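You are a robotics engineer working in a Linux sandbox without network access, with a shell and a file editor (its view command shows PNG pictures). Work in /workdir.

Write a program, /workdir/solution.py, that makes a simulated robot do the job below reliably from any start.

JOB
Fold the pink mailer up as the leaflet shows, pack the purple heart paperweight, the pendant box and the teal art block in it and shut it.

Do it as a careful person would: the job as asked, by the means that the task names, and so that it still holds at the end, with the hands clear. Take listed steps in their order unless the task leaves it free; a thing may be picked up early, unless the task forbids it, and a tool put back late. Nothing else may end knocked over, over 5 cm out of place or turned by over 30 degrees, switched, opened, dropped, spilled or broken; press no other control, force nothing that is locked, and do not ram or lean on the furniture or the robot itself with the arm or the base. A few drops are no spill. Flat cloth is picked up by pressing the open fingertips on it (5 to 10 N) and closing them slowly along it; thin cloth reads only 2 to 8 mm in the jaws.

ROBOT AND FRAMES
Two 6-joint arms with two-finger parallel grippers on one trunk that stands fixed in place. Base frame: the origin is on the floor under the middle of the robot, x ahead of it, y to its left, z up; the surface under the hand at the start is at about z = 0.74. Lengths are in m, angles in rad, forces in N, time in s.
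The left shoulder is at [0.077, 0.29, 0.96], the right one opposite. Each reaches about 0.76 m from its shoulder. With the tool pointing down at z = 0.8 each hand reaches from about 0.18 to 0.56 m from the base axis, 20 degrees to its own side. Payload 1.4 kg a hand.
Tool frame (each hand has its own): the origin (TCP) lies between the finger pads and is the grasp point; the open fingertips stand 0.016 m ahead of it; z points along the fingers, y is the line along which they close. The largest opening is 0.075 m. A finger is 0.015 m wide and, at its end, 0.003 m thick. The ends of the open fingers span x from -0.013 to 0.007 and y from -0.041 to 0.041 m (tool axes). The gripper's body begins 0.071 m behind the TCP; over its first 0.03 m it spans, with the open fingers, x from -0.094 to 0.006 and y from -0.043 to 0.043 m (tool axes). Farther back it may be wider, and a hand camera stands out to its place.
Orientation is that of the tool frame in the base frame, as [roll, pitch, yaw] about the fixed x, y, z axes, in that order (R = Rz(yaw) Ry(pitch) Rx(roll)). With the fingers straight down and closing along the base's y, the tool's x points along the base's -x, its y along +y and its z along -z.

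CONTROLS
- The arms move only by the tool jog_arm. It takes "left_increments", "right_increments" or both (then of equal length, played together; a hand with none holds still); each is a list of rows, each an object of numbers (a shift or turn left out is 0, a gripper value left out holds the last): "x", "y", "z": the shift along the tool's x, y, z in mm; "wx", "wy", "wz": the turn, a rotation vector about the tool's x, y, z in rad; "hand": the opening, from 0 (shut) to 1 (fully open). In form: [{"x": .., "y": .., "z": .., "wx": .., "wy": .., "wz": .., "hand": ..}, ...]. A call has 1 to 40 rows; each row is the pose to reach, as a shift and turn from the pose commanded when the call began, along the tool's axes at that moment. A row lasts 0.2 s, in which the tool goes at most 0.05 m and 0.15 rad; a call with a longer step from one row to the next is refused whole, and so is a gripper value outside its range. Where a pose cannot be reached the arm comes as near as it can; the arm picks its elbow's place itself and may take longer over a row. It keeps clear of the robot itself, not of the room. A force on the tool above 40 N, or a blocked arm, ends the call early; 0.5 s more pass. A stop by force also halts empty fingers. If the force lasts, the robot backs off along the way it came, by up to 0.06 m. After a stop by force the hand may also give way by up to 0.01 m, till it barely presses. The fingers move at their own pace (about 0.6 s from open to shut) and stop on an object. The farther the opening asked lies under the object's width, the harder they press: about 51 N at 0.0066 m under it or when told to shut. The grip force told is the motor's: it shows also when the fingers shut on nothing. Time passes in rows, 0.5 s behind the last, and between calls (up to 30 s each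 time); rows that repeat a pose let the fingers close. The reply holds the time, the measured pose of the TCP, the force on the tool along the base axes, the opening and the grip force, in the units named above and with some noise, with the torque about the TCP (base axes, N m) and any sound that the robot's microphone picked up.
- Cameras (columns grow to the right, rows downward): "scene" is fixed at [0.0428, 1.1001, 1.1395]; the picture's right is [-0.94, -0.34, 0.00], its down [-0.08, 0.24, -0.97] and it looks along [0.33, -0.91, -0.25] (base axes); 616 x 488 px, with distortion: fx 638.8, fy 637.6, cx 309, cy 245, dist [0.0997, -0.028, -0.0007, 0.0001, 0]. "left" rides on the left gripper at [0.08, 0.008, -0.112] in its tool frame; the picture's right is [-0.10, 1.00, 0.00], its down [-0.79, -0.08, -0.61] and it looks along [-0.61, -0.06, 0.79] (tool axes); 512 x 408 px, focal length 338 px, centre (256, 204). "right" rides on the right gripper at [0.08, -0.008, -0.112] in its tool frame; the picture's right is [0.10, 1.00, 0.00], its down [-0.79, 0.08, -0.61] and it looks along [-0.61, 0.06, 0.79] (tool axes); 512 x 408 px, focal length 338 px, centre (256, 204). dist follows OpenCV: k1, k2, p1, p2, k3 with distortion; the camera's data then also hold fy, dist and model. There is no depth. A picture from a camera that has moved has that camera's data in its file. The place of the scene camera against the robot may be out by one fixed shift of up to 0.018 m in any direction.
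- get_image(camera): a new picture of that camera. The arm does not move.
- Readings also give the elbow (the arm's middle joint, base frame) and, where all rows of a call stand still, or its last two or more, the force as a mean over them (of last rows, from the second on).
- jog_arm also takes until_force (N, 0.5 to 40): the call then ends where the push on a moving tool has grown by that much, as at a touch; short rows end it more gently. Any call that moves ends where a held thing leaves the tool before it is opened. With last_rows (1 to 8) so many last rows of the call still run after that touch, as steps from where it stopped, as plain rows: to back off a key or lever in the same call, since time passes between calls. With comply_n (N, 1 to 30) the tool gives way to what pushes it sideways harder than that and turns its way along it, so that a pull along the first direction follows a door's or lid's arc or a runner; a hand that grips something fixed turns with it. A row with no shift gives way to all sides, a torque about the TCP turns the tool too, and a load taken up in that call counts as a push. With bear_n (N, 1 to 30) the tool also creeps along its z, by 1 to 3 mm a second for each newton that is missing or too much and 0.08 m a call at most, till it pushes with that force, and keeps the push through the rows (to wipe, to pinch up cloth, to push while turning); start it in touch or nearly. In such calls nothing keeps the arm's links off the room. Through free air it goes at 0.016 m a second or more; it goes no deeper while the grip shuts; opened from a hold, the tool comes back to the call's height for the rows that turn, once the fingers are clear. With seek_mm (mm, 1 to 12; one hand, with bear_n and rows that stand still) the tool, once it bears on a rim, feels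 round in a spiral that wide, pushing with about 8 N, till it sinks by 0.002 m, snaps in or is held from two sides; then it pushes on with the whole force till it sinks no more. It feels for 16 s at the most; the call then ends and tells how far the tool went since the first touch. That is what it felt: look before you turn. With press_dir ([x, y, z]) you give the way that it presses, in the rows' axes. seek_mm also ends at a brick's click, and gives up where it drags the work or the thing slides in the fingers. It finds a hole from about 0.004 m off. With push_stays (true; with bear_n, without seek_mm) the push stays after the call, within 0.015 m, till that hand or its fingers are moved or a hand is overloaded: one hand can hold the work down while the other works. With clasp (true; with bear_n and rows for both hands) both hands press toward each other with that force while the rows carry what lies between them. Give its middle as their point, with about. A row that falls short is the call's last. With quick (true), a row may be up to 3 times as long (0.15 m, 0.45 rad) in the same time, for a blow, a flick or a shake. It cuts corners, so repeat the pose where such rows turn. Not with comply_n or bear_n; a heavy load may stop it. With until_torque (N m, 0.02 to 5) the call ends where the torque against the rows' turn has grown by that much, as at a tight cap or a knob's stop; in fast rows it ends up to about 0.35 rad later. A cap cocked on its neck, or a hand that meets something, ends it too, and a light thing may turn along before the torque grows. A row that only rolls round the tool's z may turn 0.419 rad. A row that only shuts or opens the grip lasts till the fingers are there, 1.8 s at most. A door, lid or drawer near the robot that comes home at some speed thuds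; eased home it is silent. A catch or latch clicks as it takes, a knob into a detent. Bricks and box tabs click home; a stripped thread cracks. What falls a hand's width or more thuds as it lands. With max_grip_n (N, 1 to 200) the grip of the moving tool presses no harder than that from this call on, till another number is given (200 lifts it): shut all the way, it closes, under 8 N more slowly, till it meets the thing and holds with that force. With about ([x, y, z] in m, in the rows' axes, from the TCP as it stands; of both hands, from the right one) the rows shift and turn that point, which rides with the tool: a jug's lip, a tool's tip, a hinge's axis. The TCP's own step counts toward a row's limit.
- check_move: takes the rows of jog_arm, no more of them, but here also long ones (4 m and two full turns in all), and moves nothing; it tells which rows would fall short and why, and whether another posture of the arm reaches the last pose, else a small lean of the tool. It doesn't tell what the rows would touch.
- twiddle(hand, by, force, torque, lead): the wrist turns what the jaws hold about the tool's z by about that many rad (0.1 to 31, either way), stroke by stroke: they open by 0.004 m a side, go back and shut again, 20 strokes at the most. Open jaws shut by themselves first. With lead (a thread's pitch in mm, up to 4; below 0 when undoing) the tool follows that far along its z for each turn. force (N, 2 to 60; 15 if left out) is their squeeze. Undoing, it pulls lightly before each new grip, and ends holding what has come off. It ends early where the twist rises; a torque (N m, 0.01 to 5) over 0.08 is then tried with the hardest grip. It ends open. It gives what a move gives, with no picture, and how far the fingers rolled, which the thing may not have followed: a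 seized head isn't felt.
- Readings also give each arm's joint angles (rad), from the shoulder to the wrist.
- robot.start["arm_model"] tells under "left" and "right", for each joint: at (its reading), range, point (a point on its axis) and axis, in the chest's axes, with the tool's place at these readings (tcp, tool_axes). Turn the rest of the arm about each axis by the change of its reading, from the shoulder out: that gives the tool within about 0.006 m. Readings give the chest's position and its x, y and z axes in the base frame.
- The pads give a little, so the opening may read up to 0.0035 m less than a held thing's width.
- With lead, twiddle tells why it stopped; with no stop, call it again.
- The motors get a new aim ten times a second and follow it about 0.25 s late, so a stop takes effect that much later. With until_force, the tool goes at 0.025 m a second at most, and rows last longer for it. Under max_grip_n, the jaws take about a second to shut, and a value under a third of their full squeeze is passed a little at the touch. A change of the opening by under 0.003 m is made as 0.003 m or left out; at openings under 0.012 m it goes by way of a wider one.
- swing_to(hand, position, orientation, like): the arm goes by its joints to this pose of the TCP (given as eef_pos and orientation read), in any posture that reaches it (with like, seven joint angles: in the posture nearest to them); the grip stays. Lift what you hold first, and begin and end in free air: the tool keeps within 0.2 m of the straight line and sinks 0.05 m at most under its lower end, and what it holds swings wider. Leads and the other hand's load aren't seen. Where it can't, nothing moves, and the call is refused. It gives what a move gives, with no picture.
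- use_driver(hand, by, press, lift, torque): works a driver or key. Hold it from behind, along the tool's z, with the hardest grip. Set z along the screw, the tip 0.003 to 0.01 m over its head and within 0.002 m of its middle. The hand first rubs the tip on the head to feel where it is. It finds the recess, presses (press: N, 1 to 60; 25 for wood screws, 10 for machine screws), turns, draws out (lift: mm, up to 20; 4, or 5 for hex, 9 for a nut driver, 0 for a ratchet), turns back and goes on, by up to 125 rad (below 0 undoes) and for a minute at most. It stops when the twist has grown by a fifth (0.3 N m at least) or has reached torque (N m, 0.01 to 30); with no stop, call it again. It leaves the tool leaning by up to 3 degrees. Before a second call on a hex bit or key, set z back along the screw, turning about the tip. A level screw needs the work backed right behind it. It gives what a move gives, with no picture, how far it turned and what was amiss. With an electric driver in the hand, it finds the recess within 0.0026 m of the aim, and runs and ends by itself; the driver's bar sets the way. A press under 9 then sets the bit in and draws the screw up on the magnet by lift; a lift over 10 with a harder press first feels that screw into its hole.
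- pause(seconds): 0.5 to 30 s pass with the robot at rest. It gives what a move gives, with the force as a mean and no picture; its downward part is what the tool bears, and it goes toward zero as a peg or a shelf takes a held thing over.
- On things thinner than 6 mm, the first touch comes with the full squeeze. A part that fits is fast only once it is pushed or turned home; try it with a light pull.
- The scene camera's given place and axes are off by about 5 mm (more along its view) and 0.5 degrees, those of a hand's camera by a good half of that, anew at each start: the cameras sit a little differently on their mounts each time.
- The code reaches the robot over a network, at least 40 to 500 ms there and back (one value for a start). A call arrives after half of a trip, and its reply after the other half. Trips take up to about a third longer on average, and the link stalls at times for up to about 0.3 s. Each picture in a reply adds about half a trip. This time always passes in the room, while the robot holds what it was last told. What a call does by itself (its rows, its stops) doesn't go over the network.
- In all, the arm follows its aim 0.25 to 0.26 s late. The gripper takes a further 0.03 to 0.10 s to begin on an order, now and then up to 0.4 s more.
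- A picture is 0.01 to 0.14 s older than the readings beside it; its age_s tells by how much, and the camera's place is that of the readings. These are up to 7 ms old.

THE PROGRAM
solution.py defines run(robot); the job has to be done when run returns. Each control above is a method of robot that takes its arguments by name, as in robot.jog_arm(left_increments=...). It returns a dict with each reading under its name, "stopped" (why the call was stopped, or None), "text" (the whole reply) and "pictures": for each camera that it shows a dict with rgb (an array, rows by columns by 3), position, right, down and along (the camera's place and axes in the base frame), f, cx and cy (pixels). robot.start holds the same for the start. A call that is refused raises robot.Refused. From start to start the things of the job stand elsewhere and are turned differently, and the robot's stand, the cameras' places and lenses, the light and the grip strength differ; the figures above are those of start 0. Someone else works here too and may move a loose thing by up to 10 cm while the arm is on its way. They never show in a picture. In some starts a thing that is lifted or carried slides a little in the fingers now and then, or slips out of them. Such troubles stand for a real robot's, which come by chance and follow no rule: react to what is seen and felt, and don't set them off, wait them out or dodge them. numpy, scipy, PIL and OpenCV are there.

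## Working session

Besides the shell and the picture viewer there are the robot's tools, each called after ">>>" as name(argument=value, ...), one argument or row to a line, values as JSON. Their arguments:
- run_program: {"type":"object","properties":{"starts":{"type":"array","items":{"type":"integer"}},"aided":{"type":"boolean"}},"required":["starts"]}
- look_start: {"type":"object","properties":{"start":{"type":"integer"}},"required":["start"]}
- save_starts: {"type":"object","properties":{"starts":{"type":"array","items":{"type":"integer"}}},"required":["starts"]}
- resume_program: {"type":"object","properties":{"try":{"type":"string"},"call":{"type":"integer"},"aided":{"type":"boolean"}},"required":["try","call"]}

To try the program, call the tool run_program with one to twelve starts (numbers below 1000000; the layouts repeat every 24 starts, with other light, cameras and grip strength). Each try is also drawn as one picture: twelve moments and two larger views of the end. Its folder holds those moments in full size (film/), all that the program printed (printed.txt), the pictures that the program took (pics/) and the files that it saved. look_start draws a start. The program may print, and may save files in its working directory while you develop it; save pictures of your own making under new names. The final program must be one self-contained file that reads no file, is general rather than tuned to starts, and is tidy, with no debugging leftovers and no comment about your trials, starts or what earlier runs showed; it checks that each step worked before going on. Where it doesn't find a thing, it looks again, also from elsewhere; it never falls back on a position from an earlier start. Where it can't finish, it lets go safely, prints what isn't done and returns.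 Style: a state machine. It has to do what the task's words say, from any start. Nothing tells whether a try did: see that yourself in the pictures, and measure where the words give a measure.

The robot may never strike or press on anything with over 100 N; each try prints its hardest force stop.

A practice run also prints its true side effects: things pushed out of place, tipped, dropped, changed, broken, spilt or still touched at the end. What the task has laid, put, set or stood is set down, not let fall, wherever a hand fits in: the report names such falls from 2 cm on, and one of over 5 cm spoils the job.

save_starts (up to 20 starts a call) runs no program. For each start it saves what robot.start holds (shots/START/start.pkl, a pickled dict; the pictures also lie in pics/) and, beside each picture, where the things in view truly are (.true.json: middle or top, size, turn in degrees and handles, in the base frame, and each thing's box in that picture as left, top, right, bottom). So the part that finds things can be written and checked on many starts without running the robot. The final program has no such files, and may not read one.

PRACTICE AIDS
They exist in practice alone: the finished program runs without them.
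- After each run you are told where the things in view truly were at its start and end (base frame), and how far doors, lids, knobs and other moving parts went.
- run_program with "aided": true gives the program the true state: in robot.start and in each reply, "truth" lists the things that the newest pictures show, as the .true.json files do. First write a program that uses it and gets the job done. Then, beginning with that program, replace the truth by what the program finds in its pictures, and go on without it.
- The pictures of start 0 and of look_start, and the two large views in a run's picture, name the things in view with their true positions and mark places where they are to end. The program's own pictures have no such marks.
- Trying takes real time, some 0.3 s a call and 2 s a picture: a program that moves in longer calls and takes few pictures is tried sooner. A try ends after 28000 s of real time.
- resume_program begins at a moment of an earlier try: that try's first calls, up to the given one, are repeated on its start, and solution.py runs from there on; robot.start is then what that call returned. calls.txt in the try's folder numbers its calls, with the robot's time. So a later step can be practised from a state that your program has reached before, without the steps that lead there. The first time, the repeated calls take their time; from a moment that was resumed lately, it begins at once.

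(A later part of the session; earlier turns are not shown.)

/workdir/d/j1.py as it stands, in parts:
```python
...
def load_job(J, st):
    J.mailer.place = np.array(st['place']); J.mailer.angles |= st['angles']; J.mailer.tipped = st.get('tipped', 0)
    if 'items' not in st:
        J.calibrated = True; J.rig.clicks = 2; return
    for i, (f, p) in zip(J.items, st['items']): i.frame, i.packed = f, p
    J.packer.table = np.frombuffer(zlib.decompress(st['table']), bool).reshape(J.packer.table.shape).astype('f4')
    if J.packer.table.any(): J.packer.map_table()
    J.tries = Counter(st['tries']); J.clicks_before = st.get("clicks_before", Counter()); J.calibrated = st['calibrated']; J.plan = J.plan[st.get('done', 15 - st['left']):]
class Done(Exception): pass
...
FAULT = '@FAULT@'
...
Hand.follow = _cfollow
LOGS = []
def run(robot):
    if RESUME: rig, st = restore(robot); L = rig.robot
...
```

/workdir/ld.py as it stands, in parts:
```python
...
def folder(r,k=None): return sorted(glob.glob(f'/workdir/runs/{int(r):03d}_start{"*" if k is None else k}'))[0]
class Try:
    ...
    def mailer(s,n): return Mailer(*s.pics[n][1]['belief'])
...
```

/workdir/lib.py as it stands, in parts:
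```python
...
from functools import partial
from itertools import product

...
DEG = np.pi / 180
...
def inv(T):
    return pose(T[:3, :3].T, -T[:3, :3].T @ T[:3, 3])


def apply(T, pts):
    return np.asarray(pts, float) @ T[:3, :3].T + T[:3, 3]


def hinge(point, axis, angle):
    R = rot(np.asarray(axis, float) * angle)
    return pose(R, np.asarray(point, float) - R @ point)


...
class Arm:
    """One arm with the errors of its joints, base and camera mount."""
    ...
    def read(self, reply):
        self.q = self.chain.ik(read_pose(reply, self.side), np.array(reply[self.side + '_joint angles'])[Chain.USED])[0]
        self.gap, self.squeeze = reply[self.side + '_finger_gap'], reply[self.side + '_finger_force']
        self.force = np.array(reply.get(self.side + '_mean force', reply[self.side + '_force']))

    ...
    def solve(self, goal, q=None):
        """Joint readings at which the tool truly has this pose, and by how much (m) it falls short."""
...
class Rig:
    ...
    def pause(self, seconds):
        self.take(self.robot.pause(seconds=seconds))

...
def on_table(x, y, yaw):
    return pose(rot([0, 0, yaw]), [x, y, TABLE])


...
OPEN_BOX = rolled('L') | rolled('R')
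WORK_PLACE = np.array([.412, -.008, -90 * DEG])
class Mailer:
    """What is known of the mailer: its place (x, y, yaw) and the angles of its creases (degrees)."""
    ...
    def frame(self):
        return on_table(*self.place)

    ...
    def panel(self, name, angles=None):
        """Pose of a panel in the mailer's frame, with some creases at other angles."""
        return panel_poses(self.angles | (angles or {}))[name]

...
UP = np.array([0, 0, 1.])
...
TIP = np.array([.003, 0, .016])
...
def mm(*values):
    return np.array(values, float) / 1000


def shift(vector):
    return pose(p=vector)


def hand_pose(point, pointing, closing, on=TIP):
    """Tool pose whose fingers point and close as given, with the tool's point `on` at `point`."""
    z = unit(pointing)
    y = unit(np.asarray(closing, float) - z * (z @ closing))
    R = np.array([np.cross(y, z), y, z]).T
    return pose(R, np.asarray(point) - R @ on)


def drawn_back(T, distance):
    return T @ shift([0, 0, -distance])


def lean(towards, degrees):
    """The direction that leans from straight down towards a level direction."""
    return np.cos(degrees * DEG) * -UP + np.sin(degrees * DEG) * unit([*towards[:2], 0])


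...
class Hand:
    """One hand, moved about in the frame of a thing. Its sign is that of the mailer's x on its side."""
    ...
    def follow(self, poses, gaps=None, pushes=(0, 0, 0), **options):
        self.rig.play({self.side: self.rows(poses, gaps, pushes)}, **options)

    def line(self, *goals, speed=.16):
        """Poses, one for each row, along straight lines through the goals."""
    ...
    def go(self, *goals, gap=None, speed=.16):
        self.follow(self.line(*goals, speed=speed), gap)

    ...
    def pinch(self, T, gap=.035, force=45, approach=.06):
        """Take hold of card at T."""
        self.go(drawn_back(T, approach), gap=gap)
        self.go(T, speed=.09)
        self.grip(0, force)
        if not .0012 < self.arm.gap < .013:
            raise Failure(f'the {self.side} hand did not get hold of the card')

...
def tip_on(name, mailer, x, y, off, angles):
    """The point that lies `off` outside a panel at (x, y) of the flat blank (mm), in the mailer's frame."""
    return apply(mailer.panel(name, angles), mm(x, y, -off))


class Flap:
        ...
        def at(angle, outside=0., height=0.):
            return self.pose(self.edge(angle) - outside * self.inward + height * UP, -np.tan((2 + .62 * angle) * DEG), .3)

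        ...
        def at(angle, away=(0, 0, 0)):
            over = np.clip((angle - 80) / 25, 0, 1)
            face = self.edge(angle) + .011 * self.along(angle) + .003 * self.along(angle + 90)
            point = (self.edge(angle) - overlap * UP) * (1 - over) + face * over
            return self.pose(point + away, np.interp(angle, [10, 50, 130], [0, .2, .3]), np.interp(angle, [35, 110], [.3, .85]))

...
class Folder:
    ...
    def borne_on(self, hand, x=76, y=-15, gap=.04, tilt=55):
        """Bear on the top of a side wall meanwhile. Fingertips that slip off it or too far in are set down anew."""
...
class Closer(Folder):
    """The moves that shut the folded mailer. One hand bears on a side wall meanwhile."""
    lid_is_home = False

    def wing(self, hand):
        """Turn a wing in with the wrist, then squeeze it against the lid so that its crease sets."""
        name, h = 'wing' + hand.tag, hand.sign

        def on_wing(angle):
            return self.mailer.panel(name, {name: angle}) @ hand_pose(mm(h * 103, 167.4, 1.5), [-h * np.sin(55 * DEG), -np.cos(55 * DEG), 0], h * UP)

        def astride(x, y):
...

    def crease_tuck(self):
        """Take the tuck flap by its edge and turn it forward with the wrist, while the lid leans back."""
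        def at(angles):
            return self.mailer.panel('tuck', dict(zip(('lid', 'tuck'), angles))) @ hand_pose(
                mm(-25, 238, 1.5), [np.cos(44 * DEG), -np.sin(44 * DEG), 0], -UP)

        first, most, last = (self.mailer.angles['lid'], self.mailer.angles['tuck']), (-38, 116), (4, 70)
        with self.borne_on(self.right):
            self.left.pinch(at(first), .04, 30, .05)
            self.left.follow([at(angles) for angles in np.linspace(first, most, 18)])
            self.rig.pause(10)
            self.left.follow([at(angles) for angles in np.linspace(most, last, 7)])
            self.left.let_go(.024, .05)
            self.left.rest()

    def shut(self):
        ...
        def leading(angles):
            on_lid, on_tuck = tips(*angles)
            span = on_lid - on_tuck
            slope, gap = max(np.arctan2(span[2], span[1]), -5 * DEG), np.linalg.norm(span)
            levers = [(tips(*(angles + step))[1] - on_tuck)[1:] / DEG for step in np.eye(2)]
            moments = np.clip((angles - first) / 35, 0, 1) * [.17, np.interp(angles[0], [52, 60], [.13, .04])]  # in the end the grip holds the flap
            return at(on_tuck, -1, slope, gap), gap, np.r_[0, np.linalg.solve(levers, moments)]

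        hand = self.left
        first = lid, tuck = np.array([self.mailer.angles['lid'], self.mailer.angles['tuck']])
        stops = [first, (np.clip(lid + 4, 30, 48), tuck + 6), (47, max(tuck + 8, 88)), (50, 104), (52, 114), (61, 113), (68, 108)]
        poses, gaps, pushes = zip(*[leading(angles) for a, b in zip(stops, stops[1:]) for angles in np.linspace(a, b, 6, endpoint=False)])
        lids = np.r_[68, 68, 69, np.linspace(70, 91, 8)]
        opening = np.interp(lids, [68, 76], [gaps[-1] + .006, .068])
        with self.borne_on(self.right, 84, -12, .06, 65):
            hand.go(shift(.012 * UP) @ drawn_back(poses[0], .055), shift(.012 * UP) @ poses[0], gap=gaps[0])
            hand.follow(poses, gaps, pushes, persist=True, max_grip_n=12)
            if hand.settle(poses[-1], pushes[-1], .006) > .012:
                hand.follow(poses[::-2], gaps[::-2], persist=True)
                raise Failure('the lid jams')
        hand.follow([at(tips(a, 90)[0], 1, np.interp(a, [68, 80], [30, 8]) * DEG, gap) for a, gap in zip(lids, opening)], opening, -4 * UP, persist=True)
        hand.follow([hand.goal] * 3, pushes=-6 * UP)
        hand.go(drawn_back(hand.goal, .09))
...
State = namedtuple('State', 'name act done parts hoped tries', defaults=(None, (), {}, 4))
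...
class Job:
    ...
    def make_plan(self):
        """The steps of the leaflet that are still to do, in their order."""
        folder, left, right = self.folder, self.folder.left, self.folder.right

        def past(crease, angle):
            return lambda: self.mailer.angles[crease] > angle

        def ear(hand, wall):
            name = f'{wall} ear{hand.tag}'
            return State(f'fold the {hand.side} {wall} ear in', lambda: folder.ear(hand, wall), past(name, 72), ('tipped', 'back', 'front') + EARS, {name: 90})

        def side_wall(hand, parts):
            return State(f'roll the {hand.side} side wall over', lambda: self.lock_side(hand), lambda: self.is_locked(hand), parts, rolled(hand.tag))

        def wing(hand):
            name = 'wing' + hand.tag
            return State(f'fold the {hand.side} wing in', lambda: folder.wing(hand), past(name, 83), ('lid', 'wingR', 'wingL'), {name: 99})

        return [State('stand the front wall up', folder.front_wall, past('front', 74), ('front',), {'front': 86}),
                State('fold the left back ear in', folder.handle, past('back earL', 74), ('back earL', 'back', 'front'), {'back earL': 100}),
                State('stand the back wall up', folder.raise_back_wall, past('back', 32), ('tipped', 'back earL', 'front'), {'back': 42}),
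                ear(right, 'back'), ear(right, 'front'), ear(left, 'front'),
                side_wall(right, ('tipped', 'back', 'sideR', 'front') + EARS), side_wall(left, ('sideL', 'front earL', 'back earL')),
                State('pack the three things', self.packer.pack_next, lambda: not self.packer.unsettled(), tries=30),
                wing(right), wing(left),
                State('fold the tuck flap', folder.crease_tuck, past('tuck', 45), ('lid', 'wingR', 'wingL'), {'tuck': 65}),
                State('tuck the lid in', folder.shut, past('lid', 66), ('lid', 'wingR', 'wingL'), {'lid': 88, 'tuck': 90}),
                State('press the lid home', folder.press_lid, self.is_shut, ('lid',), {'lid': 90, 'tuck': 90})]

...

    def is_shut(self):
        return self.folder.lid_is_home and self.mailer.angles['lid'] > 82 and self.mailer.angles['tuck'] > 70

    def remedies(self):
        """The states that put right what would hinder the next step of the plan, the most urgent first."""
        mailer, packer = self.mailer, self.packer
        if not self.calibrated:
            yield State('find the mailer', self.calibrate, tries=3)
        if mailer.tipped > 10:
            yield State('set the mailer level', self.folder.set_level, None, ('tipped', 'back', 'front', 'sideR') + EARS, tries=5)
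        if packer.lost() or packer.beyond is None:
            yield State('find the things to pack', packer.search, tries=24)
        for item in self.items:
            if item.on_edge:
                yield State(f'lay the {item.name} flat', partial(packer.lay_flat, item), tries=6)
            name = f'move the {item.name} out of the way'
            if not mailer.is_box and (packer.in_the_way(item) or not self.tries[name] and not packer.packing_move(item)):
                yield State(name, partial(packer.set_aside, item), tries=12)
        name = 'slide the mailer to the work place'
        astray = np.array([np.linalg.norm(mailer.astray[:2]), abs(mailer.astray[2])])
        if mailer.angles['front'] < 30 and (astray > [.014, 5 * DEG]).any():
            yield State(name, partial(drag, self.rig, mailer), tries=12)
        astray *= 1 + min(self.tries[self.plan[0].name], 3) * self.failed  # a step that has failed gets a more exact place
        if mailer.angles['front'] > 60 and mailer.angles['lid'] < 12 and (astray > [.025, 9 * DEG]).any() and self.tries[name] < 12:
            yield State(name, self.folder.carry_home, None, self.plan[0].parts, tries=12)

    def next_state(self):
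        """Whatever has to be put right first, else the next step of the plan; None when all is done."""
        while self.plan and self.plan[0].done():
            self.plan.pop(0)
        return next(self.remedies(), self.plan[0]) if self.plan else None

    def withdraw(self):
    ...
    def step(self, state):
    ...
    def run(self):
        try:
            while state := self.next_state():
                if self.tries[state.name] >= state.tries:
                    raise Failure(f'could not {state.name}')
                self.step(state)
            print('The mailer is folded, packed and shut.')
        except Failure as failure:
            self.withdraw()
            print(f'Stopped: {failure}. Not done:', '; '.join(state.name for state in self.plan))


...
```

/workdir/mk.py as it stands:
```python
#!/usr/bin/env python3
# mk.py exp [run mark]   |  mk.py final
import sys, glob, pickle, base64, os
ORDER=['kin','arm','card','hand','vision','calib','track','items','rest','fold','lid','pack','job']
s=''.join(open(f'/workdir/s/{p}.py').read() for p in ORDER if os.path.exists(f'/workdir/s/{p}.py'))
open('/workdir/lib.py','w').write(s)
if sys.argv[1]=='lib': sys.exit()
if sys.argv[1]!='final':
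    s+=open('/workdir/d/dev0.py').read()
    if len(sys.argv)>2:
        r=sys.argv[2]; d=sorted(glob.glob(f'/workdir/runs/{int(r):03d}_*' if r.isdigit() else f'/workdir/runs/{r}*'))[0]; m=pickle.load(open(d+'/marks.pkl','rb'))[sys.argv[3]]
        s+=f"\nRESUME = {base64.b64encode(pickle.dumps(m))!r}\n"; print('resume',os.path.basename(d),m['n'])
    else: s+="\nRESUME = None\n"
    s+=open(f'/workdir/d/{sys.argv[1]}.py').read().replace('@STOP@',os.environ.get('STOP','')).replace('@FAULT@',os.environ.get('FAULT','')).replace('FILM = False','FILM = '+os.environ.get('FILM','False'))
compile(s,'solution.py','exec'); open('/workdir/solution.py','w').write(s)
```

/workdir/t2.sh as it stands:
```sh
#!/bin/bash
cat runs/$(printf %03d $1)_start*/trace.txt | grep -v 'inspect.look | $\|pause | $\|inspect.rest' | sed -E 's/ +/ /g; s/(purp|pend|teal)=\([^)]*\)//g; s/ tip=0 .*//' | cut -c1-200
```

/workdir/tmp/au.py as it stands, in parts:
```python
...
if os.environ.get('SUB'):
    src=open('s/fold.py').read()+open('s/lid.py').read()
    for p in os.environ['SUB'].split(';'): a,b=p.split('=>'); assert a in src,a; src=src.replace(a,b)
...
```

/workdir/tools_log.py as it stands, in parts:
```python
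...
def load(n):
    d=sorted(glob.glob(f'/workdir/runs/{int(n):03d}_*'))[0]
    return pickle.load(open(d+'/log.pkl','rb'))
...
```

>>> resume_program(
  try="097_start1008",
  call=488,
  aided=true,
)

```text
start 1008: the program ran to its end; ended at 988 s after 18 calls; force stops 0; side effects: none; picture: runs/105_start1008/film.png
truly, at the start (base frame, m): pink mailer middle [0.405, -0.06, 0.741], turned -68.0 degrees; purple heart paperweight middle [0.484, 0.293, 0.748], turned 101.0 degrees; pink mailer inside top [0.408, -0.058, 0.743], turned -68.0 degrees; pendant box middle [0.691, 0.121, 0.748], turned 87.0 degrees; teal art block middle [0.436, -0.408, 0.748], turned 35.0 degrees; pink mailer left inner wall middle [0.337, 0.109, 0.741], turned to -0.0 degrees (shut 90.0, open 0.0); pink mailer left wall top middle [0.349, 0.08, 0.741], turned to -0.0 degrees (shut 90.0, open 0.0); pink mailer left outer wall middle [0.361, 0.05, 0.741], turned to -0.0 degrees (shut 90.0, open 0.0); pink mailer left front ear middle [0.291, 0.011, 0.741], turned to -0.0 degrees (shut 90.0, open 0.0); pink mailer left back ear middle [0.438, 0.069, 0.741], turned to 0.0 degrees (shut 90.0, open 0.0); pink mailer front wall middle [0.33, -0.089, 0.741], turned to 0.0 degrees (shut 90.0, open 0.0); pink mailer left lid wing middle [0.517, 0.091, 0.741], turned to 0.0 degrees (shut 90.0, open 0.0); pink mailer back wall middle [0.479, -0.03, 0.741], turned to -0.0 degrees (shut 90.0, open 0.0); pink mailer lid middle [0.553, 0.0, 0.741], turned to -0.0 degrees (shut 90.0, open 0.0); pink mailer right front ear middle [0.371, -0.189, 0.741], turned to -0.0 degrees (shut 90.0, open 0.0); pink mailer right outer wall middle [0.448, -0.169, 0.741], turned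 to -0.0 degrees (shut 90.0, open 0.0)
truly, at the end (base frame, m): pink mailer middle [0.42, 0.002, 0.741], turned -89.0 degrees; purple heart paperweight middle [0.411, 0.041, 0.751], turned 135.0 degrees; pink mailer inside top [0.424, 0.002, 0.743], turned -89.0 degrees; pendant box middle [0.448, -0.022, 0.751], turned -179.0 degrees; teal art block middle [0.402, -0.022, 0.751], turned 0.0 degrees; pink mailer left wall top middle [0.419, 0.087, 0.799], turned to 94.2 degrees (shut 90.0, open 0.0); pink mailer left lid wing middle [0.421, 0.076, 0.776], turned to 98.4 degrees (shut 90.0, open 0.0); pink mailer right wall top middle [0.421, -0.083, 0.799], turned to 94.9 degrees (shut 90.0, open 0.0); pink mailer left inner wall middle [0.419, 0.083, 0.771], turned to 85.1 degrees (shut 90.0, open 0.0); pink mailer left outer wall middle [0.419, 0.091, 0.771], turned to 89.5 degrees (shut 90.0, open 0.0); pink mailer lid middle [0.421, 0.002, 0.797], turned to 91.4 degrees (shut 90.0, open 0.0); pink mailer front wall middle [0.368, 0.002, 0.77], turned to 89.2 degrees (shut 90.0, open 0.0); pink mailer tuck flap middle [0.371, 0.002, 0.769], turned to 88.1 degrees (shut 90.0, open 0.0); pink mailer right outer wall middle [0.421, -0.086, 0.771], turned to 89.5 degrees (shut 90.0, open 0.0); pink mailer right lid wing middle [0.422, -0.072, 0.776], turned to 97.4 degrees (shut 90.0, open 0.0); pink mailer right inner wall middle [0.421, -0.079, 0.771], turned to 84.4 degrees (shut 90.0, open 0.0)
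truly, parts that move: pink mailer left inner wall turns from 90 (shut) to 0 (open) degrees: -0 at the start, -0 to 85.1 on the way, 85.1 at the end; pink mailer left wall top turns from 90 (shut) to 0 (open) degrees: -0 at the start, -0 to 94.6 on the way, 94.2 at the end; pink mailer left outer wall turns from 90 (shut) to 0 (open) degrees: -0 at the start, -0 to 89.5 on the way, 89.5 at the end; pink mailer left front ear turns from 90 (shut) to 0 (open) degrees: -0 at the start, -0 to -0 on the way, -0 at the end; pink mailer left back ear turns from 90 (shut) to 0 (open) degrees: 0 at the start, 0 to 0 on the way, 0 at the end; pink mailer front wall turns from 90 (shut) to 0 (open) degrees: 0 at the start, 0 to 89.7 on the way, 89.2 at the end; pink mailer left lid wing turns from 90 (shut) to 0 (open) degrees: 0 at the start, 0 to 98.5 on the way, 98.4 at the end; pink mailer back wall turns from 90 (shut) to 0 (open) degrees: -0 at the start, -0 to 91.3 on the way, 91.2 at the end
```

```bash
cd /workdir && ./t2.sh 105 | tail -n +9
```

```text
 503 969 shut | |l [ 0 54 188] d[ 0 -2 3] g50.2/0 F1
 504 978 shut | lid=61 tuck=111 wR=123 |l [ 2 -26 85] d[2 3 5] g33.8/2 F3
 505 979 shut.settle | |l [ 2 -26 85] d[2 3 6] g33.8/4 F4
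 506 980 shut.settle | lid=63 tuck=109 wR=129 |l [ 1 -26 83] d[1 3 4] g34.2/5 F6
 507 982 borne_on    | lid=74 tuck=102 wR=97 M=421,1,-89,t0 |r [135 -32 131] d[ 1 0 -3] g60.0/0 F2
 508 985 shut | lid=91 tuck=88 M=420,2,-89,t0 |l [ -3 -53 52] d[-3 1 -3] g68.0/0 F3
 509 987 shut | |l [ -2 -53 52] d[-2 2 -3] g68.0/0 F5
 510 988 shut | |l [-72 -60 106] d[ 1 2 -1] g67.6/0 F2
MARK end 510
SEQ tuck_lid
```

```bash
cd /workdir && grep -n "def hinge" -A6 s/kin.py && cat > tmp/e1.py <<'EOF'
from tmp.ed import *
sub('lid', '''    lid_is_home = False
''', '''    CLEAR_OF_WING = dict(x=84, y=-12, gap=.06, tilt=65)
    lid_is_home = False
''')
sub('lid', '''            return self.mailer.panel('tuck', dict(zip(('lid', 'tuck'), angles))) @ hand_pose(
                mm(-25, 238, 1.5), [np.cos(44 * DEG), -np.sin(44 * DEG), 0], -UP)
''', '''            T = self.mailer.panel('tuck', dict(zip(('lid', 'tuck'), angles))) @ hand_pose(
                mm(-25, 238, 1.5), [np.cos(44 * DEG), -np.sin(44 * DEG), 0], -UP)
            return hinge(apply(T, TIP), -X, max(sum(angles) - 78, 0) * DEG) @ T  # the wrist cannot follow a flap that droops
''')
sub('lid', '''        with self.borne_on(self.right):
            self.left.pinch(at(first), .04, 30, .05)
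''', '''        half_shut = first[0] > 15
        with self.borne_on(self.right, **self.CLEAR_OF_WING if half_shut else {}):
            self.left.pinch(at(first), .056 if half_shut else .04, 30, .05)
''')
sub('lid', "self.borne_on(self.right, 84, -12, .06, 65)", "self.borne_on(self.right, **self.CLEAR_OF_WING)")
sub('lid', "np.interp(angles[0], [52, 60], [.13, .04])", "np.interp(angles[0], [54, 63], [.13, .05])")
sub('lid', "(52, 114), (61, 113), (68, 108)]", "(52, 114), (61, 114), (68, 109)]")
sub('job', '''        """The steps of the leaflet that are still to do, in their order."""''', '''        """The steps of the leaflet, in their order."""''')
sub('job', '''                State('fold the tuck flap', folder.crease_tuck, past('tuck', 45), ('lid', 'wingR', 'wingL'), {'tuck': 65}),
                State('tuck the lid in', folder.shut, past('lid', 66), ('lid', 'wingR', 'wingL'), {'lid': 88, 'tuck': 90}),
''', '''                State('fold the tuck flap', folder.crease_tuck, self.is_creased, ('lid', 'wingR', 'wingL'), {'lid': -3, 'tuck': 65}, 7),
                State('tuck the lid in', folder.shut, past('lid', 66), ('lid', 'wingR', 'wingL'), {'lid': 88, 'tuck': 90}, 5),
''')
sub('job', '''    def is_shut(self):''', '''    def is_creased(self):
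        """The flap is ready for tucking only while the lid stands up; a lid that hangs half shut has to be leaned back."""
        return self.mailer.angles['lid'] > 66 or self.mailer.angles['lid'] < 20 and self.mailer.angles['tuck'] > 45

    def is_shut(self):''')
sub('job', '''    def remedies(self):
        """The states that put right what would hinder the next step of the plan, the most urgent first."""''', '''    def remedies(self, step):
        """The states that put right what would hinder this step of the plan, the most urgent first."""''')
sub('job', "self.tries[self.plan[0].name], 3)", "self.tries[step.name], 3)")
sub('job', "self.plan[0].parts, tries=12)", "step.parts, tries=12)")
sub('job', '''    def next_state(self):
        """Whatever has to be put right first, else the next step of the plan; None when all is done."""
        while self.plan and self.plan[0].done():
            self.plan.pop(0)
        return next(self.remedies(), self.plan[0]) if self.plan else None
''', '''    def steps_left(self):
        """Steps that are done leave the plan, except for the lid's three, which can come undone."""
        while len(self.plan) > 3 and self.plan[0].done():
            self.plan.pop(0)
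        return list(dropwhile(lambda step: step.done(), self.plan))

    def next_state(self):
        """Whatever has to be put right first, else the next step of the plan; None when all is done."""
        steps = self.steps_left()
        return next(self.remedies(steps[0]), steps[0]) if steps else None
''')
sub('job', "for state in self.plan))", "for state in self.steps_left()))")
sub('kin', "from itertools import product", "from itertools import dropwhile, product")
s = open('d/j1.py').read()
s = s.replace("J.plan = J.plan[st.get('done', 15 - st['left']):]", "J.plan = J.plan[min(st.get('done', 15 - st['left']), len(J.plan) - 3):]")
s = s.replace("LOGS = []\n", """if 'jam' in FAULT:
    _settle = Hand.settle
    def _fsettle(self, *a):
        if CUT: return _settle(self, *a)
        CUT.append(1); return 1.
    Hand.settle = _fsettle
if 'outside' in FAULT:
    _shut = Closer.shut
    def _fshut(self):
        if CUT: return _shut(self)
        CUT.append(1)
        with self.borne_on(self.right, **self.CLEAR_OF_WING):
            P = [hand_pose(tip_on('lid', self.mailer, 0, 185, 2, {'lid': a}), lean(X, 54), Y) for a in np.linspace(-15, 64, 18)]
            self.left.go(shift(.07 * UP) @ P[0], P[0], gap=0); self.left.follow(P)
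        self.left.follow([hand_pose(tip_on('lid', self.mailer, 0, 185, 2, {'lid': a}), lean(X, 54), Y) for a in np.linspace(64, 88, 8)], pushes=-4 * UP)
        self.rig.pause(3); self.left.go(drawn_back(self.left.goal, .09))
    Closer.shut = _fshut
LOGS = []
""")
open('d/j1.py', 'w').write(s)
EOF
./py tmp/e1.py; ./py mk.py lib; cat > tmp/q.py <<'EOF'
from lib import *
m = Mailer(WORK_PLACE, OPEN_BOX)
for angles in [(0,60),(10,68),(32,64),(49,60),(60,60)]:
    T = m.panel('tuck', dict(zip(('lid', 'tuck'), angles))) @ hand_pose(mm(-25, 238, 1.5), [np.cos(44 * DEG), -np.sin(44 * DEG), 0], -UP)
    T2 = hinge(apply(T, TIP), -X, max(sum(angles) - 78, 0) * DEG) @ T
    print(angles, np.round(apply(T2,TIP)*1e3), T[:3,2].round(2), T2[:3,2].round(2), T2[:3,0].round(2))
EOF
./py tmp/q.py; FAULT=borrow,outside FILM=True ./py mk.py j1 098_start1008 tuck_lid1
```

```text
53:def hinge(point, axis, angle):
54-    R = rot(np.asarray(axis, float) * angle)
55-    return pose(R, np.asarray(point, float) - R @ point)
56-
57-
58-def blend(A, B, s):
59-    R = A[:3, :3] @ rot(s * rotvec(A[:3, :3].T @ B[:3, :3]))
(0, 60) [-25.  26. 173.] [ 0.72  0.6  -0.35] [ 0.72  0.6  -0.35] [-0.69  0.62 -0.36]
(10, 68) [-25.   5. 163.] [ 0.72  0.68 -0.14] [ 0.72  0.68 -0.14] [-0.69  0.7  -0.15]
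(32, 64) [-25. -30. 140.] [0.72 0.69 0.07] [ 0.72  0.68 -0.14] [-0.69  0.7  -0.15]
(49, 60) [-25. -51. 115.] [0.72 0.66 0.23] [ 0.72  0.68 -0.14] [-0.69  0.7  -0.15]
(60, 60) [-25. -60.  94.] [0.72 0.6  0.35] [ 0.72  0.68 -0.14] [-0.69  0.7  -0.15]
resume 098_start1008 492
```

>>> resume_program(
  try="097_start1008",
  call=488,
  aided=true,
)

```text
start 1008: the program ran to its end; ended at 1201 s after 213 calls; force stops 0; side effects: none; picture: runs/106_start1008/film.png
truly, at the start (base frame, m): pink mailer middle [0.405, -0.06, 0.741], turned -68.0 degrees; purple heart paperweight middle [0.484, 0.293, 0.748], turned 101.0 degrees; pink mailer inside top [0.408, -0.058, 0.743], turned -68.0 degrees; pendant box middle [0.691, 0.121, 0.748], turned 87.0 degrees; teal art block middle [0.436, -0.408, 0.748], turned 35.0 degrees; pink mailer left inner wall middle [0.337, 0.109, 0.741], turned to -0.0 degrees (shut 90.0, open 0.0); pink mailer left wall top middle [0.349, 0.08, 0.741], turned to -0.0 degrees (shut 90.0, open 0.0); pink mailer left outer wall middle [0.361, 0.05, 0.741], turned to -0.0 degrees (shut 90.0, open 0.0); pink mailer left front ear middle [0.291, 0.011, 0.741], turned to -0.0 degrees (shut 90.0, open 0.0); pink mailer left back ear middle [0.438, 0.069, 0.741], turned to 0.0 degrees (shut 90.0, open 0.0); pink mailer front wall middle [0.33, -0.089, 0.741], turned to 0.0 degrees (shut 90.0, open 0.0); pink mailer left lid wing middle [0.517, 0.091, 0.741], turned to 0.0 degrees (shut 90.0, open 0.0); pink mailer back wall middle [0.479, -0.03, 0.741], turned to -0.0 degrees (shut 90.0, open 0.0); pink mailer lid middle [0.553, 0.0, 0.741], turned to -0.0 degrees (shut 90.0, open 0.0); pink mailer right front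 ear middle [0.371, -0.189, 0.741], turned to -0.0 degrees (shut 90.0, open 0.0); pink mailer right outer wall middle [0.448, -0.169, 0.741], turned to -0.0 degrees (shut 90.0, open 0.0)
truly, at the end (base frame, m): pink mailer middle [0.35, -0.006, 0.742], turned -80.0 degrees; purple heart paperweight middle [0.331, 0.032, 0.751], turned 145.0 degrees; pendant box middle [0.379, -0.025, 0.751], turned -169.0 degrees; teal art block middle [0.331, -0.034, 0.751], turned 10.0 degrees; gold paste cup middle [0.41, 0.49, 0.768], turned -40.0 degrees; pink mailer right lid wing middle [0.371, -0.077, 0.834], turned to 97.4 degrees (shut 90.0, open 0.0); pink mailer left lid wing middle [0.345, 0.069, 0.834], turned to 98.3 degrees (shut 90.0, open 0.0); pink mailer right wall top middle [0.365, -0.09, 0.799], turned to 94.9 degrees (shut 90.0, open 0.0); small riser cup middle [0.41, 0.575, 0.76], turned -90.0 degrees; pink mailer left wall top middle [0.334, 0.078, 0.799], turned to 94.4 degrees (shut 90.0, open 0.0); small riser cup middle [0.493, 0.49, 0.76], turned -20.0 degrees; pink mailer right outer wall middle [0.365, -0.093, 0.771], turned to 89.5 degrees (shut 90.0, open 0.0); pink mailer left outer wall middle [0.334, 0.081, 0.771], turned to 89.5 degrees (shut 90.0, open 0.0); pink mailer right inner wall middle [0.364, -0.086, 0.771], turned to 84.3 degrees (shut 90.0, open 0.0); pink mailer tuck flap middle [0.328, -0.01, 0.886], turned to 64.2 degrees (shut 90.0, open 0.0); silver paste cup middle [0.493, 0.575, 0.768], turned 10.0 degrees
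truly, parts that move: pink mailer left inner wall turns from 90 (shut) to 0 (open) degrees: -0 at the start, -0 to 84.9 on the way, 84.9 at the end; pink mailer left wall top turns from 90 (shut) to 0 (open) degrees: -0 at the start, -0 to 94.6 on the way, 94.4 at the end; pink mailer left outer wall turns from 90 (shut) to 0 (open) degrees: -0 at the start, -0 to 89.6 on the way, 89.5 at the end; pink mailer left front ear turns from 90 (shut) to 0 (open) degrees: -0 at the start, -0 to -0 on the way, -0 at the end; pink mailer left back ear turns from 90 (shut) to 0 (open) degrees: 0 at the start, 0 to 0 on the way, 0 at the end; pink mailer front wall turns from 90 (shut) to 0 (open) degrees: 0 at the start, 0 to 89.7 on the way, 89.7 at the end; pink mailer left lid wing turns from 90 (shut) to 0 (open) degrees: 0 at the start, 0 to 98.5 on the way, 98.3 at the end; pink mailer back wall turns from 90 (shut) to 0 (open) degrees: -0 at the start, -0 to 91.3 on the way, 90.6 at the end
Trying to fold the tuck flap: the left hand cannot reach [0.275 0.049 0.894]
Trying to fold the tuck flap: the left hand cannot reach [0.275 0.049 0.896]
Trying to fold the tuck flap: the left hand cannot reach [0.276 0.049 0.896]
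Trying to fold the tuck flap: the left hand cannot reach [0.276 0.05  0.898]
Trying to fold the tuck flap: the left hand cannot reach [0.278 0.05  0.898]
Trying to fold the tuck flap: the left hand cannot reach [0.277 0.051 0.898]
Stopped: could not fold the tuck flap. Not done: fold the tuck flap; tuck the lid in; press the lid home
```

```bash
cd /workdir && ./t2.sh 106 | tail -n +9 | grep -v "withdraw"
```

```text
 507 971 _fshut | |l [ -1 75 134] d[-1 0 2] g0.0/38 F1
 509 975 _fshut | lid=55 wR=105 |l [ 3 -6 102] d[3 9 6] g0.0/38 F4
 511 978 borne_on | wR=97 M=421,-1,-89,t0 |r [135 -34 131] d[ 1 -2 -3] g60.0/0 F1
 513 980 _fshut    | lid=31 M=357,-6,-82,t0 |l [ 0 -17 68] d[0 7 2] g0.0/38 F3
 514 0 _fshut    | M=355,-6,-81,t0
 515 984 _fshut.pause    | M=351,-7,-80,t0
 516 986 _fshut  | lid=29 M=350,-7,-80,t0 |l [-74 -23 116] d[-1 1 -3] g0.0/38 F1
 # BELIEF [360. -9. -81.] lid=30 tuck=62 back earR=86 wingR=98 topL=78 innerL=101 wingL=98
MARK tuck_flap2 523
 524 1001 borne_on | |r [ 83 -12 86] d[-1 0 2] g60.0/0 F1
 526 1003 borne_on | |r [ 83 -13 64] d[-1 -1 0] g60.0/0 F2
 528 1005 borne_on.bear | |r [ 82 -13 66] d[-2 -1 2] g60.0/0 F14
 530 1006 borne_on.bear | |r [ 81 -13 66] d[-3 -1 2] g60.0/0 F20
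 # BELIEF [360. -8. -80.] lid=30 tuck=58 back earR=86 wingR=98 topL=78 innerL=101 wingL=99
MARK tuck_flap3 551
 552 1033 borne_on | |r [ 86 -11 86] d[2 1 2] g60.0/0 F1
 554 1035 borne_on | |r [ 84 -12 64] d[0 0 0] g60.0/0 F2
 556 1036 borne_on.bear | |r [ 83 -12 66] d[-1 0 2] g60.0/0 F12
 558 1038 borne_on.bear | |r [ 81 -12 66] d[-3 0 2] g60.0/0 F20
 # BELIEF [361. -8. -80.] lid=30 tuck=58 back earR=86 wingR=99 topL=78 innerL=101 wingL=100
MARK tuck_flap4 579
 580 1065 borne_on | |r [ 84 -10 85] d[0 2 1] g60.0/0 F1
 582 1067 borne_on | |r [ 84 -12 64] d[0 0 0] g60.0/0 F2
 584 1068 borne_on.bear | |r [ 81 -13 65] d[-3 -1 1] g60.0/0 F15
 586 1070 borne_on.bear | |r [ 80 -13 66] d[-4 -1 2] g60.0/0 F18
 # BELIEF [360. -7. -80.] lid=29 tuck=57 back earR=86 wingR=99 topL=78 innerL=101 wingL=100
MARK tuck_flap5 607
 608 1097 borne_on | |r [ 84 -13 84] d[ 0 -1 0] g60.0/0 F1
 610 1099 borne_on | |r [ 84 -13 64] d[ 0 -1 0] g60.0/0 F2
 612 1100 borne_on.bear | |r [ 82 -12 65] d[-2 0 1] g60.0/0 F15
 614 1102 borne_on.bear | |r [ 80 -14 66] d[-4 -2 2] g60.0/1 F18
 # BELIEF [361. -7. -80.] lid=28 tuck=60 back earR=86 wingR=97 topL=78 innerL=101 wingL=98
MARK tuck_flap6 635
 636 1130 borne_on | |r [ 84 -13 84] d[ 0 -1 0] g60.0/0 F2
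 638 1131 borne_on | |r [ 85 -12 65] d[1 0 1] g60.0/0 F1
 640 1133 borne_on.bear | |r [ 82 -12 65] d[-2 0 1] g60.0/0 F15
 642 1135 borne_on.bear | |r [ 82 -13 66] d[-2 -1 2] g60.0/0 F18
 # BELIEF [361. -6. -80.] lid=29 tuck=57 back earR=86 wingR=97 topL=78 innerL=101 wingL=100
MARK tuck_flap7 663
 664 1162 borne_on | |r [ 84 -11 85] d[0 1 1] g60.0/0 F1
 666 1164 borne_on | |r [ 83 -12 64] d[-1 0 0] g60.0/0 F3
 668 1166 borne_on.bear | |r [ 82 -12 65] d[-2 0 1] g60.0/0 F15
 670 1168 borne_on.bear  | |r [ 82 -12 66] d[-2 0 2] g60.0/0 F17
 # BELIEF [361. -6. -80.] lid=29 tuck=56 back earR=86 wingR=97 topL=78 innerL=101 wingL=101
MARK end 705
SEQ tuck_lid tuck_flap tuck_flap tuck_flap tuck_flap tuck_flap tuck_flap
```

```bash
cd /workdir && cat > tmp/e1.py <<'EOF'
from tmp.ed import *
sub('lid', '''    def crease_tuck(self):''', '''    def drag_home(self):
        """Slide the mailer back to the work place by bearing on a side wall, for a lid that hangs over the front wall."""
        with self.borne_on(self.right, **self.CLEAR_OF_WING):
            home = inv(self.mailer.frame) @ on_table(*WORK_PLACE) @ self.right.goal
            self.right.follow(self.right.line(self.right.goal, home, speed=.04), pushes=-7 * UP)
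            self.mailer.place = WORK_PLACE.copy()

    def crease_tuck(self):''')
sub('job', "mailer.angles['lid'] < 12 and (astray", "mailer.angles['lid'] < 66 and (astray")
sub('job', "yield State(name, self.folder.carry_home, None,", "yield State(name, self.folder.carry_home if mailer.angles['lid'] < 12 else self.folder.drag_home, None,")
EOF
./py tmp/e1.py; FAULT=borrow,outside ./py mk.py j1 098_start1008 tuck_lid1
```

```text
resume 098_start1008 492
```

>>> resume_program(
  try="097_start1008",
  call=488,
  aided=true,
)

```text
start 1008: the program ran to its end; ended at 1287 s after 214 calls; force stops 0; side effects: none; picture: runs/107_start1008/film.png
truly, at the start (base frame, m): pink mailer middle [0.405, -0.06, 0.741], turned -68.0 degrees; purple heart paperweight middle [0.484, 0.293, 0.748], turned 101.0 degrees; pink mailer inside top [0.408, -0.058, 0.743], turned -68.0 degrees; pendant box middle [0.691, 0.121, 0.748], turned 87.0 degrees; teal art block middle [0.436, -0.408, 0.748], turned 35.0 degrees; pink mailer left inner wall middle [0.337, 0.109, 0.741], turned to -0.0 degrees (shut 90.0, open 0.0); pink mailer left wall top middle [0.349, 0.08, 0.741], turned to -0.0 degrees (shut 90.0, open 0.0); pink mailer left outer wall middle [0.361, 0.05, 0.741], turned to -0.0 degrees (shut 90.0, open 0.0); pink mailer left front ear middle [0.291, 0.011, 0.741], turned to -0.0 degrees (shut 90.0, open 0.0); pink mailer left back ear middle [0.438, 0.069, 0.741], turned to 0.0 degrees (shut 90.0, open 0.0); pink mailer front wall middle [0.33, -0.089, 0.741], turned to 0.0 degrees (shut 90.0, open 0.0); pink mailer left lid wing middle [0.517, 0.091, 0.741], turned to 0.0 degrees (shut 90.0, open 0.0); pink mailer back wall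 middle [0.479, -0.03, 0.741], turned to -0.0 degrees (shut 90.0, open 0.0); pink mailer lid middle [0.553, 0.0, 0.741], turned to -0.0 degrees (shut 90.0, open 0.0); pink mailer right front ear middle [0.371, -0.189, 0.741], turned to -0.0 degrees (shut 90.0, open 0.0); pink mailer right outer wall middle [0.448, -0.169, 0.741], turned to -0.0 degrees (shut 90.0, open 0.0)
truly, at the end (base frame, m): pink mailer middle [0.369, -0.015, 0.742], turned -72.0 degrees; purple heart paperweight middle [0.345, 0.019, 0.751], turned 154.0 degrees; pendant box middle [0.4, -0.029, 0.751], turned -161.0 degrees; teal art block middle [0.355, -0.046, 0.751], turned 20.0 degrees; gold paste cup middle [0.41, 0.49, 0.768], turned -40.0 degrees; small riser cup middle [0.41, 0.575, 0.76], turned -90.0 degrees; pink mailer right lid wing middle [0.4, -0.083, 0.833], turned to 97.4 degrees (shut 90.0, open 0.0); pink mailer right wall top middle [0.395, -0.096, 0.799], turned to 94.9 degrees (shut 90.0, open 0.0); small riser cup middle [0.493, 0.49, 0.76], turned -20.0 degrees; pink mailer left lid wing middle [0.353, 0.057, 0.833], turned to 98.3 degrees (shut 90.0, open 0.0); pink mailer left wall top middle [0.342, 0.066, 0.799], turned to 94.5 degrees (shut 90.0, open 0.0); pink mailer tuck flap middle [0.346, -0.023, 0.885], turned to 64.2 degrees (shut 90.0, open 0.0); pink mailer right outer wall middle [0.396, -0.099, 0.771], turned to 89.5 degrees (shut 90.0, open 0.0); pink mailer right inner wall middle [0.394, -0.093, 0.771], turned to 84.3 degrees (shut 90.0, open 0.0); pink mailer left outer wall middle [0.341, 0.069, 0.771], turned to 89.5 degrees (shut 90.0, open 0.0); silver paste cup middle [0.493, 0.575, 0.768], turned 10.0 degrees
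truly, parts that move: pink mailer left inner wall turns from 90 (shut) to 0 (open) degrees: -0 at the start, -0 to 84.8 on the way, 84.8 at the end; pink mailer left wall top turns from 90 (shut) to 0 (open) degrees: -0 at the start, -0 to 94.6 on the way, 94.5 at the end; pink mailer left outer wall turns from 90 (shut) to 0 (open) degrees: -0 at the start, -0 to 89.6 on the way, 89.5 at the end; pink mailer left front ear turns from 90 (shut) to 0 (open) degrees: -0 at the start, -0 to -0 on the way, -0 at the end; pink mailer left back ear turns from 90 (shut) to 0 (open) degrees: 0 at the start, 0 to 0 on the way, 0 at the end; pink mailer front wall turns from 90 (shut) to 0 (open) degrees: 0 at the start, 0 to 89.7 on the way, 89.7 at the end; pink mailer left lid wing turns from 90 (shut) to 0 (open) degrees: 0 at the start, 0 to 98.5 on the way, 98.3 at the end; pink mailer back wall turns from 90 (shut) to 0 (open) degrees: -0 at the start, -0 to 91.3 on the way, 90.7 at the end
Trying to slide the mailer to the work place: the right hand cannot reach [ 0.396 -0.167  0.883]
Trying to slide the mailer to the work place: the right hand cannot reach [ 0.396 -0.166  0.883]
Trying to slide the mailer to the work place: the right hand cannot reach [ 0.394 -0.166  0.883]
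Trying to slide the mailer to the work place: the right hand cannot reach [ 0.395 -0.166  0.883]
Trying to slide the mailer to the work place: the right hand cannot reach [ 0.393 -0.167  0.883]
Trying to slide the mailer to the work place: the right hand cannot reach [ 0.395 -0.166  0.883]
Trying to slide the mailer to the work place: the right hand cannot reach [ 0.394 -0.167  0.883]
Trying to fold the tuck flap: the right hand cannot reach [ 0.396 -0.166  0.883]
Trying to fold the tuck flap: the right hand cannot reach [ 0.393 -0.167  0.883]
Trying to fold the tuck flap: the right hand cannot reach [ 0.393 -0.167  0.883]
Trying to fold the tuck flap: the right hand cannot reach [ 0.396 -0.167  0.883]
Trying to fold the tuck flap: the right hand cannot reach [ 0.396 -0.166  0.883]
Trying to fold the tuck flap: the right hand cannot reach [ 0.394 -0.167  0.883]
Stopped: could not fold the tuck flap. Not done: fold the tuck flap; tuck the lid in; press the lid home
```

```bash
cd /workdir && ./t2.sh 107 | tail -n +11 | grep -v "withdraw" | cut -c1-130
```

```text
 505 975 borne_on | M=421,-1,-89,t0 |r [136 -33 131] d[ 2 -1 -3] g60.0/0 F1
 506 978 _fshut    | lid=29 M=352,-9,-77,t0 |l [ -3 -21 65] d[-3 3 -1] g0.0/37 F2
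 507 981 _fshut.pause | M=351,-9,-77,t0
 508 983 _fshut    | M=350,-9,-77,t0 |l [-74 -23 116] d[-1 1 -2] g0.0/39 F2
 # BELIEF [360. -11. -77.] lid=30 tuck=62 back earR=86 wingR=97 topL=78 innerL=101 wingL=98
MARK slide_mailer3 512
 513 997 borne_on | |r [ 83 -13 85] d[-1 -1 1] g60.0/0 F1
 514 999 borne_on | |r [ 84 -13 64] d[ 0 -1 0] g60.0/0 F2
 515 1000 borne_on.bear | |r [ 80 -14 65] d[-4 -2 1] g60.0/0 F13
 516 1002 borne_on.bear | |r [ 80 -13 66] d[-4 -1 2] g60.0/0 F20
 517 1004 drag_home | |r [85 10 61] d[ -3 -11 -3] g60.4/1 F8
 518 1006 borne_on | M=351,-9,-77,t0 |r [135 -33 132] d[ 1 -1 -2] g60.0/0 F2
 # BELIEF [361. -10. -77.] lid=30 tuck=58 back earR=86 wingR=98 topL=78 innerL=101 wingL=100
MARK slide_mailer4 522
 523 1017 borne_on | |r [ 86 -11 84] d[2 1 0] g60.0/0 F1
 524 1018 borne_on | |r [ 85 -12 64] d[1 0 0] g60.0/0 F2
 525 1020 borne_on.bear | |r [ 81 -12 65] d[-3 0 1] g60.0/0 F15
 526 1021 borne_on.bear | |r [ 81 -12 65] d[-3 0 1] g60.0/0 F18
 527 1023 drag_home | |r [87 8 61] d[ -2 -11 -3] g60.0/0 F7
 528 1025 borne_on | |r [135 -32 131] d[ 1 0 -3] g60.0/0 F2
 # BELIEF [361. -9. -77.] lid=30 tuck=61 back earR=86 wingR=98 topL=78 innerL=101 wingL=100
MARK slide_mailer5 532
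 533 1036 borne_on | |r [ 85 -12 85] d[1 0 1] g60.0/0 F1
 534 1037 borne_on | |r [ 84 -13 64] d[ 0 -1 0] g60.0/0 F2
 535 1039 borne_on.bear | |r [ 82 -13 65] d[-2 -1 1] g60.0/0 F14
 536 1040 borne_on.bear | |r [ 81 -14 65] d[-3 -2 1] g60.0/0 F19
 537 1042 drag_home    | M=368,-15,-72,t0 |r [83 10 65] d[-6 -9 1] g59.7/0 F8
 538 1044 borne_on | M=369,-15,-72,t0 |r [136 -32 131] d[ 2 0 -3] g60.0/0 F1
 # BELIEF [380. -17. -72.] lid=29 tuck=61 back earR=86 wingR=98 topL=78 innerL=101 wingL=98
MARK slide_mailer6 542
 # BELIEF [379. -16. -72.] lid=29 tuck=62 back earR=86 wingR=98 topL=78 innerL=101 wingL=98
MARK slide_mailer7 554
 # BELIEF [379. -16. -72.] lid=29 tuck=61 back earR=86 wingR=98 topL=78 innerL=101 wingL=98
MARK slide_mailer8 566
 # BELIEF [379. -17. -72.] lid=29 tuck=61 back earR=86 wingR=98 topL=78 innerL=101 wingL=99
MARK slide_mailer9 578
 # BELIEF [379. -17. -73.] lid=29 tuck=60 back earR=86 wingR=98 topL=78 innerL=101 wingL=97
MARK slide_mailer10 590
 # BELIEF [379. -17. -72.] lid=28 tuck=61 back earR=86 wingR=99 topL=78 innerL=101 wingL=97
MARK slide_mailer11 602
 # BELIEF [380. -17. -72.] lid=30 tuck=58 back earR=86 wingR=100 topL=78 innerL=101 wingL=100
MARK slide_mailer12 614
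 # BELIEF [380. -16. -72.] lid=30 tuck=58 back earR=86 wingR=99 topL=78 innerL=101 wingL=101
MARK tuck_flap2 626
 # BELIEF [380. -17. -72.] lid=29 tuck=60 back earR=86 wingR=99 topL=78 innerL=101 wingL=97
MARK tuck_flap3 638
 # BELIEF [379. -17. -72.] lid=29 tuck=59 back earR=86 wingR=98 topL=78 innerL=101 wingL=96
MARK tuck_flap4 650
 # BELIEF [381. -17. -72.] lid=30 tuck=58 back earR=86 wingR=99 topL=78 innerL=101 wingL=97
MARK tuck_flap5 662
 # BELIEF [380. -16. -72.] lid=30 tuck=60 back earR=86 wingR=98 topL=78 innerL=101 wingL=97
MARK tuck_flap6 674
 # BELIEF [379. -17. -72.] lid=29 tuck=60 back earR=86 wingR=98 topL=78 innerL=101 wingL=100
MARK tuck_flap7 686
 # BELIEF [380. -17. -72.] lid=29 tuck=60 back earR=86 wingR=99 topL=78 innerL=101 wingL=101
MARK end 706
SEQ tuck_lid slide_mailer slide_mailer slide_mailer slide_mailer slide_mailer slide_mailer slide_mailer slide_mailer slide_mailer 
```

```bash
cd /workdir && cat > tmp/e1.py <<'EOF'
from tmp.ed import *
s = open('s/lid.py').read()
a = s.index('    def drag_home'); b = s.index('    def crease_tuck')
open('s/lid.py', 'w').write(s[:a] + s[b:])
sub('job', "mailer.angles['lid'] < 66 and (astray", "mailer.angles['lid'] < 12 and (astray")
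sub('job', "yield State(name, self.folder.carry_home if mailer.angles['lid'] < 12 else self.folder.drag_home, None,", "yield State(name, self.folder.carry_home, None,")
EOF
./py tmp/e1.py; ./py mk.py lib; cat > tmp/q.py <<'EOF'
from ld import *
import glob
def at(m, angles, head, lim=78):
    T = m.panel('tuck', dict(zip(('lid', 'tuck'), angles))) @ hand_pose(mm(-25, 238, 1.5), [np.cos(head * DEG), -np.sin(head * DEG), 0], -UP)
    return hinge(apply(T, TIP), -X, max(sum(angles) - lim, 0) * DEG) @ T
arms=[]
for k in (1008,3074,12371):
    mk=pickle.load(open(f'runs/098_start{k}/marks.pkl','rb'))['tuck_lid1']
    a=Arm(mk['start'],'left'); a.__dict__.update(mk['arms']['left']); r=Arm(mk['start'],'right'); r.__dict__.update(mk['arms']['right']); arms.append((a,r))
for head,lim in ((44,78),(30,78),(30,68),(20,68)):
  for first in ((32,60),(50,60)):
    print('head',head,lim,first)
    for yaw in (-105,-98,-90,-82,-75):
        row=''
        for x in range(360,481,15):
            m=Mailer([x/1000,-.005,yaw*DEG],OPEN_BOX); ok=0
            for a,r in arms:
                q=a.aim_q; good=True
                for T in [drawn_back(at(m,first,head,lim),.05)]+[at(m,an,head,lim) for an in np.linspace(first,(-38,116),4)]+[at(m,(4,70),head,lim)]:
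                    q,s=a.solve(m.frame@T,q)
                    if s>.004: good=False;break
                ok+=good
            row+=str(ok)
        print('  ',yaw,row,end='')
    print()
print('holder')
for yaw in (-105,-98,-90,-82,-75):
    row=''
    for x in range(360,481,15):
        m=Mailer([x/1000,-.005,yaw*DEG],OPEN_BOX); T=hand_pose(mm(84,-12,64),lean(-X,65),-Y)
        row+=str(sum(all(r.solve(m.frame@P,r.aim_q)[1]<.004 for P in (shift(mm(50,-20,70))@T,T)) for a,r in arms))
    print('  ',yaw,row,end='')
EOF
./py tmp/q.py
```

```text
head 44 78 (32, 60)
   -105 000000123   -98 000000002   -90 000000001   -82 000000001   -75 000001222
head 44 78 (50, 60)
   -105 000000000   -98 000000000   -90 000000000   -82 000000000   -75 000000000
head 30 78 (32, 60)
   -105 000022333   -98 000000022   -90 000000000   -82 000000000   -75 000000000
head 30 78 (50, 60)
   -105 000000012   -98 000000000   -90 000000000   -82 000000000   -75 000000000
head 30 68 (32, 60)
   -105 333333333   -98 223333333   -90 001233333   -82 000122333   -75 000122333
head 30 68 (50, 60)
   -105 001233333   -98 000002233   -90 000000012   -82 000000000   -75 000000000
head 20 68 (32, 60)
   -105 333333333   -98 122333333   -90 000122333   -82 000000123   -75 000000012
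head 20 68 (50, 60)
   -105 002233333   -98 000012233   -90 000000002   -82 000000000   -75 000000000
holder
   -105 333333333   -98 333333333   -90 333333333   -82 333333333   -75 222111110
```

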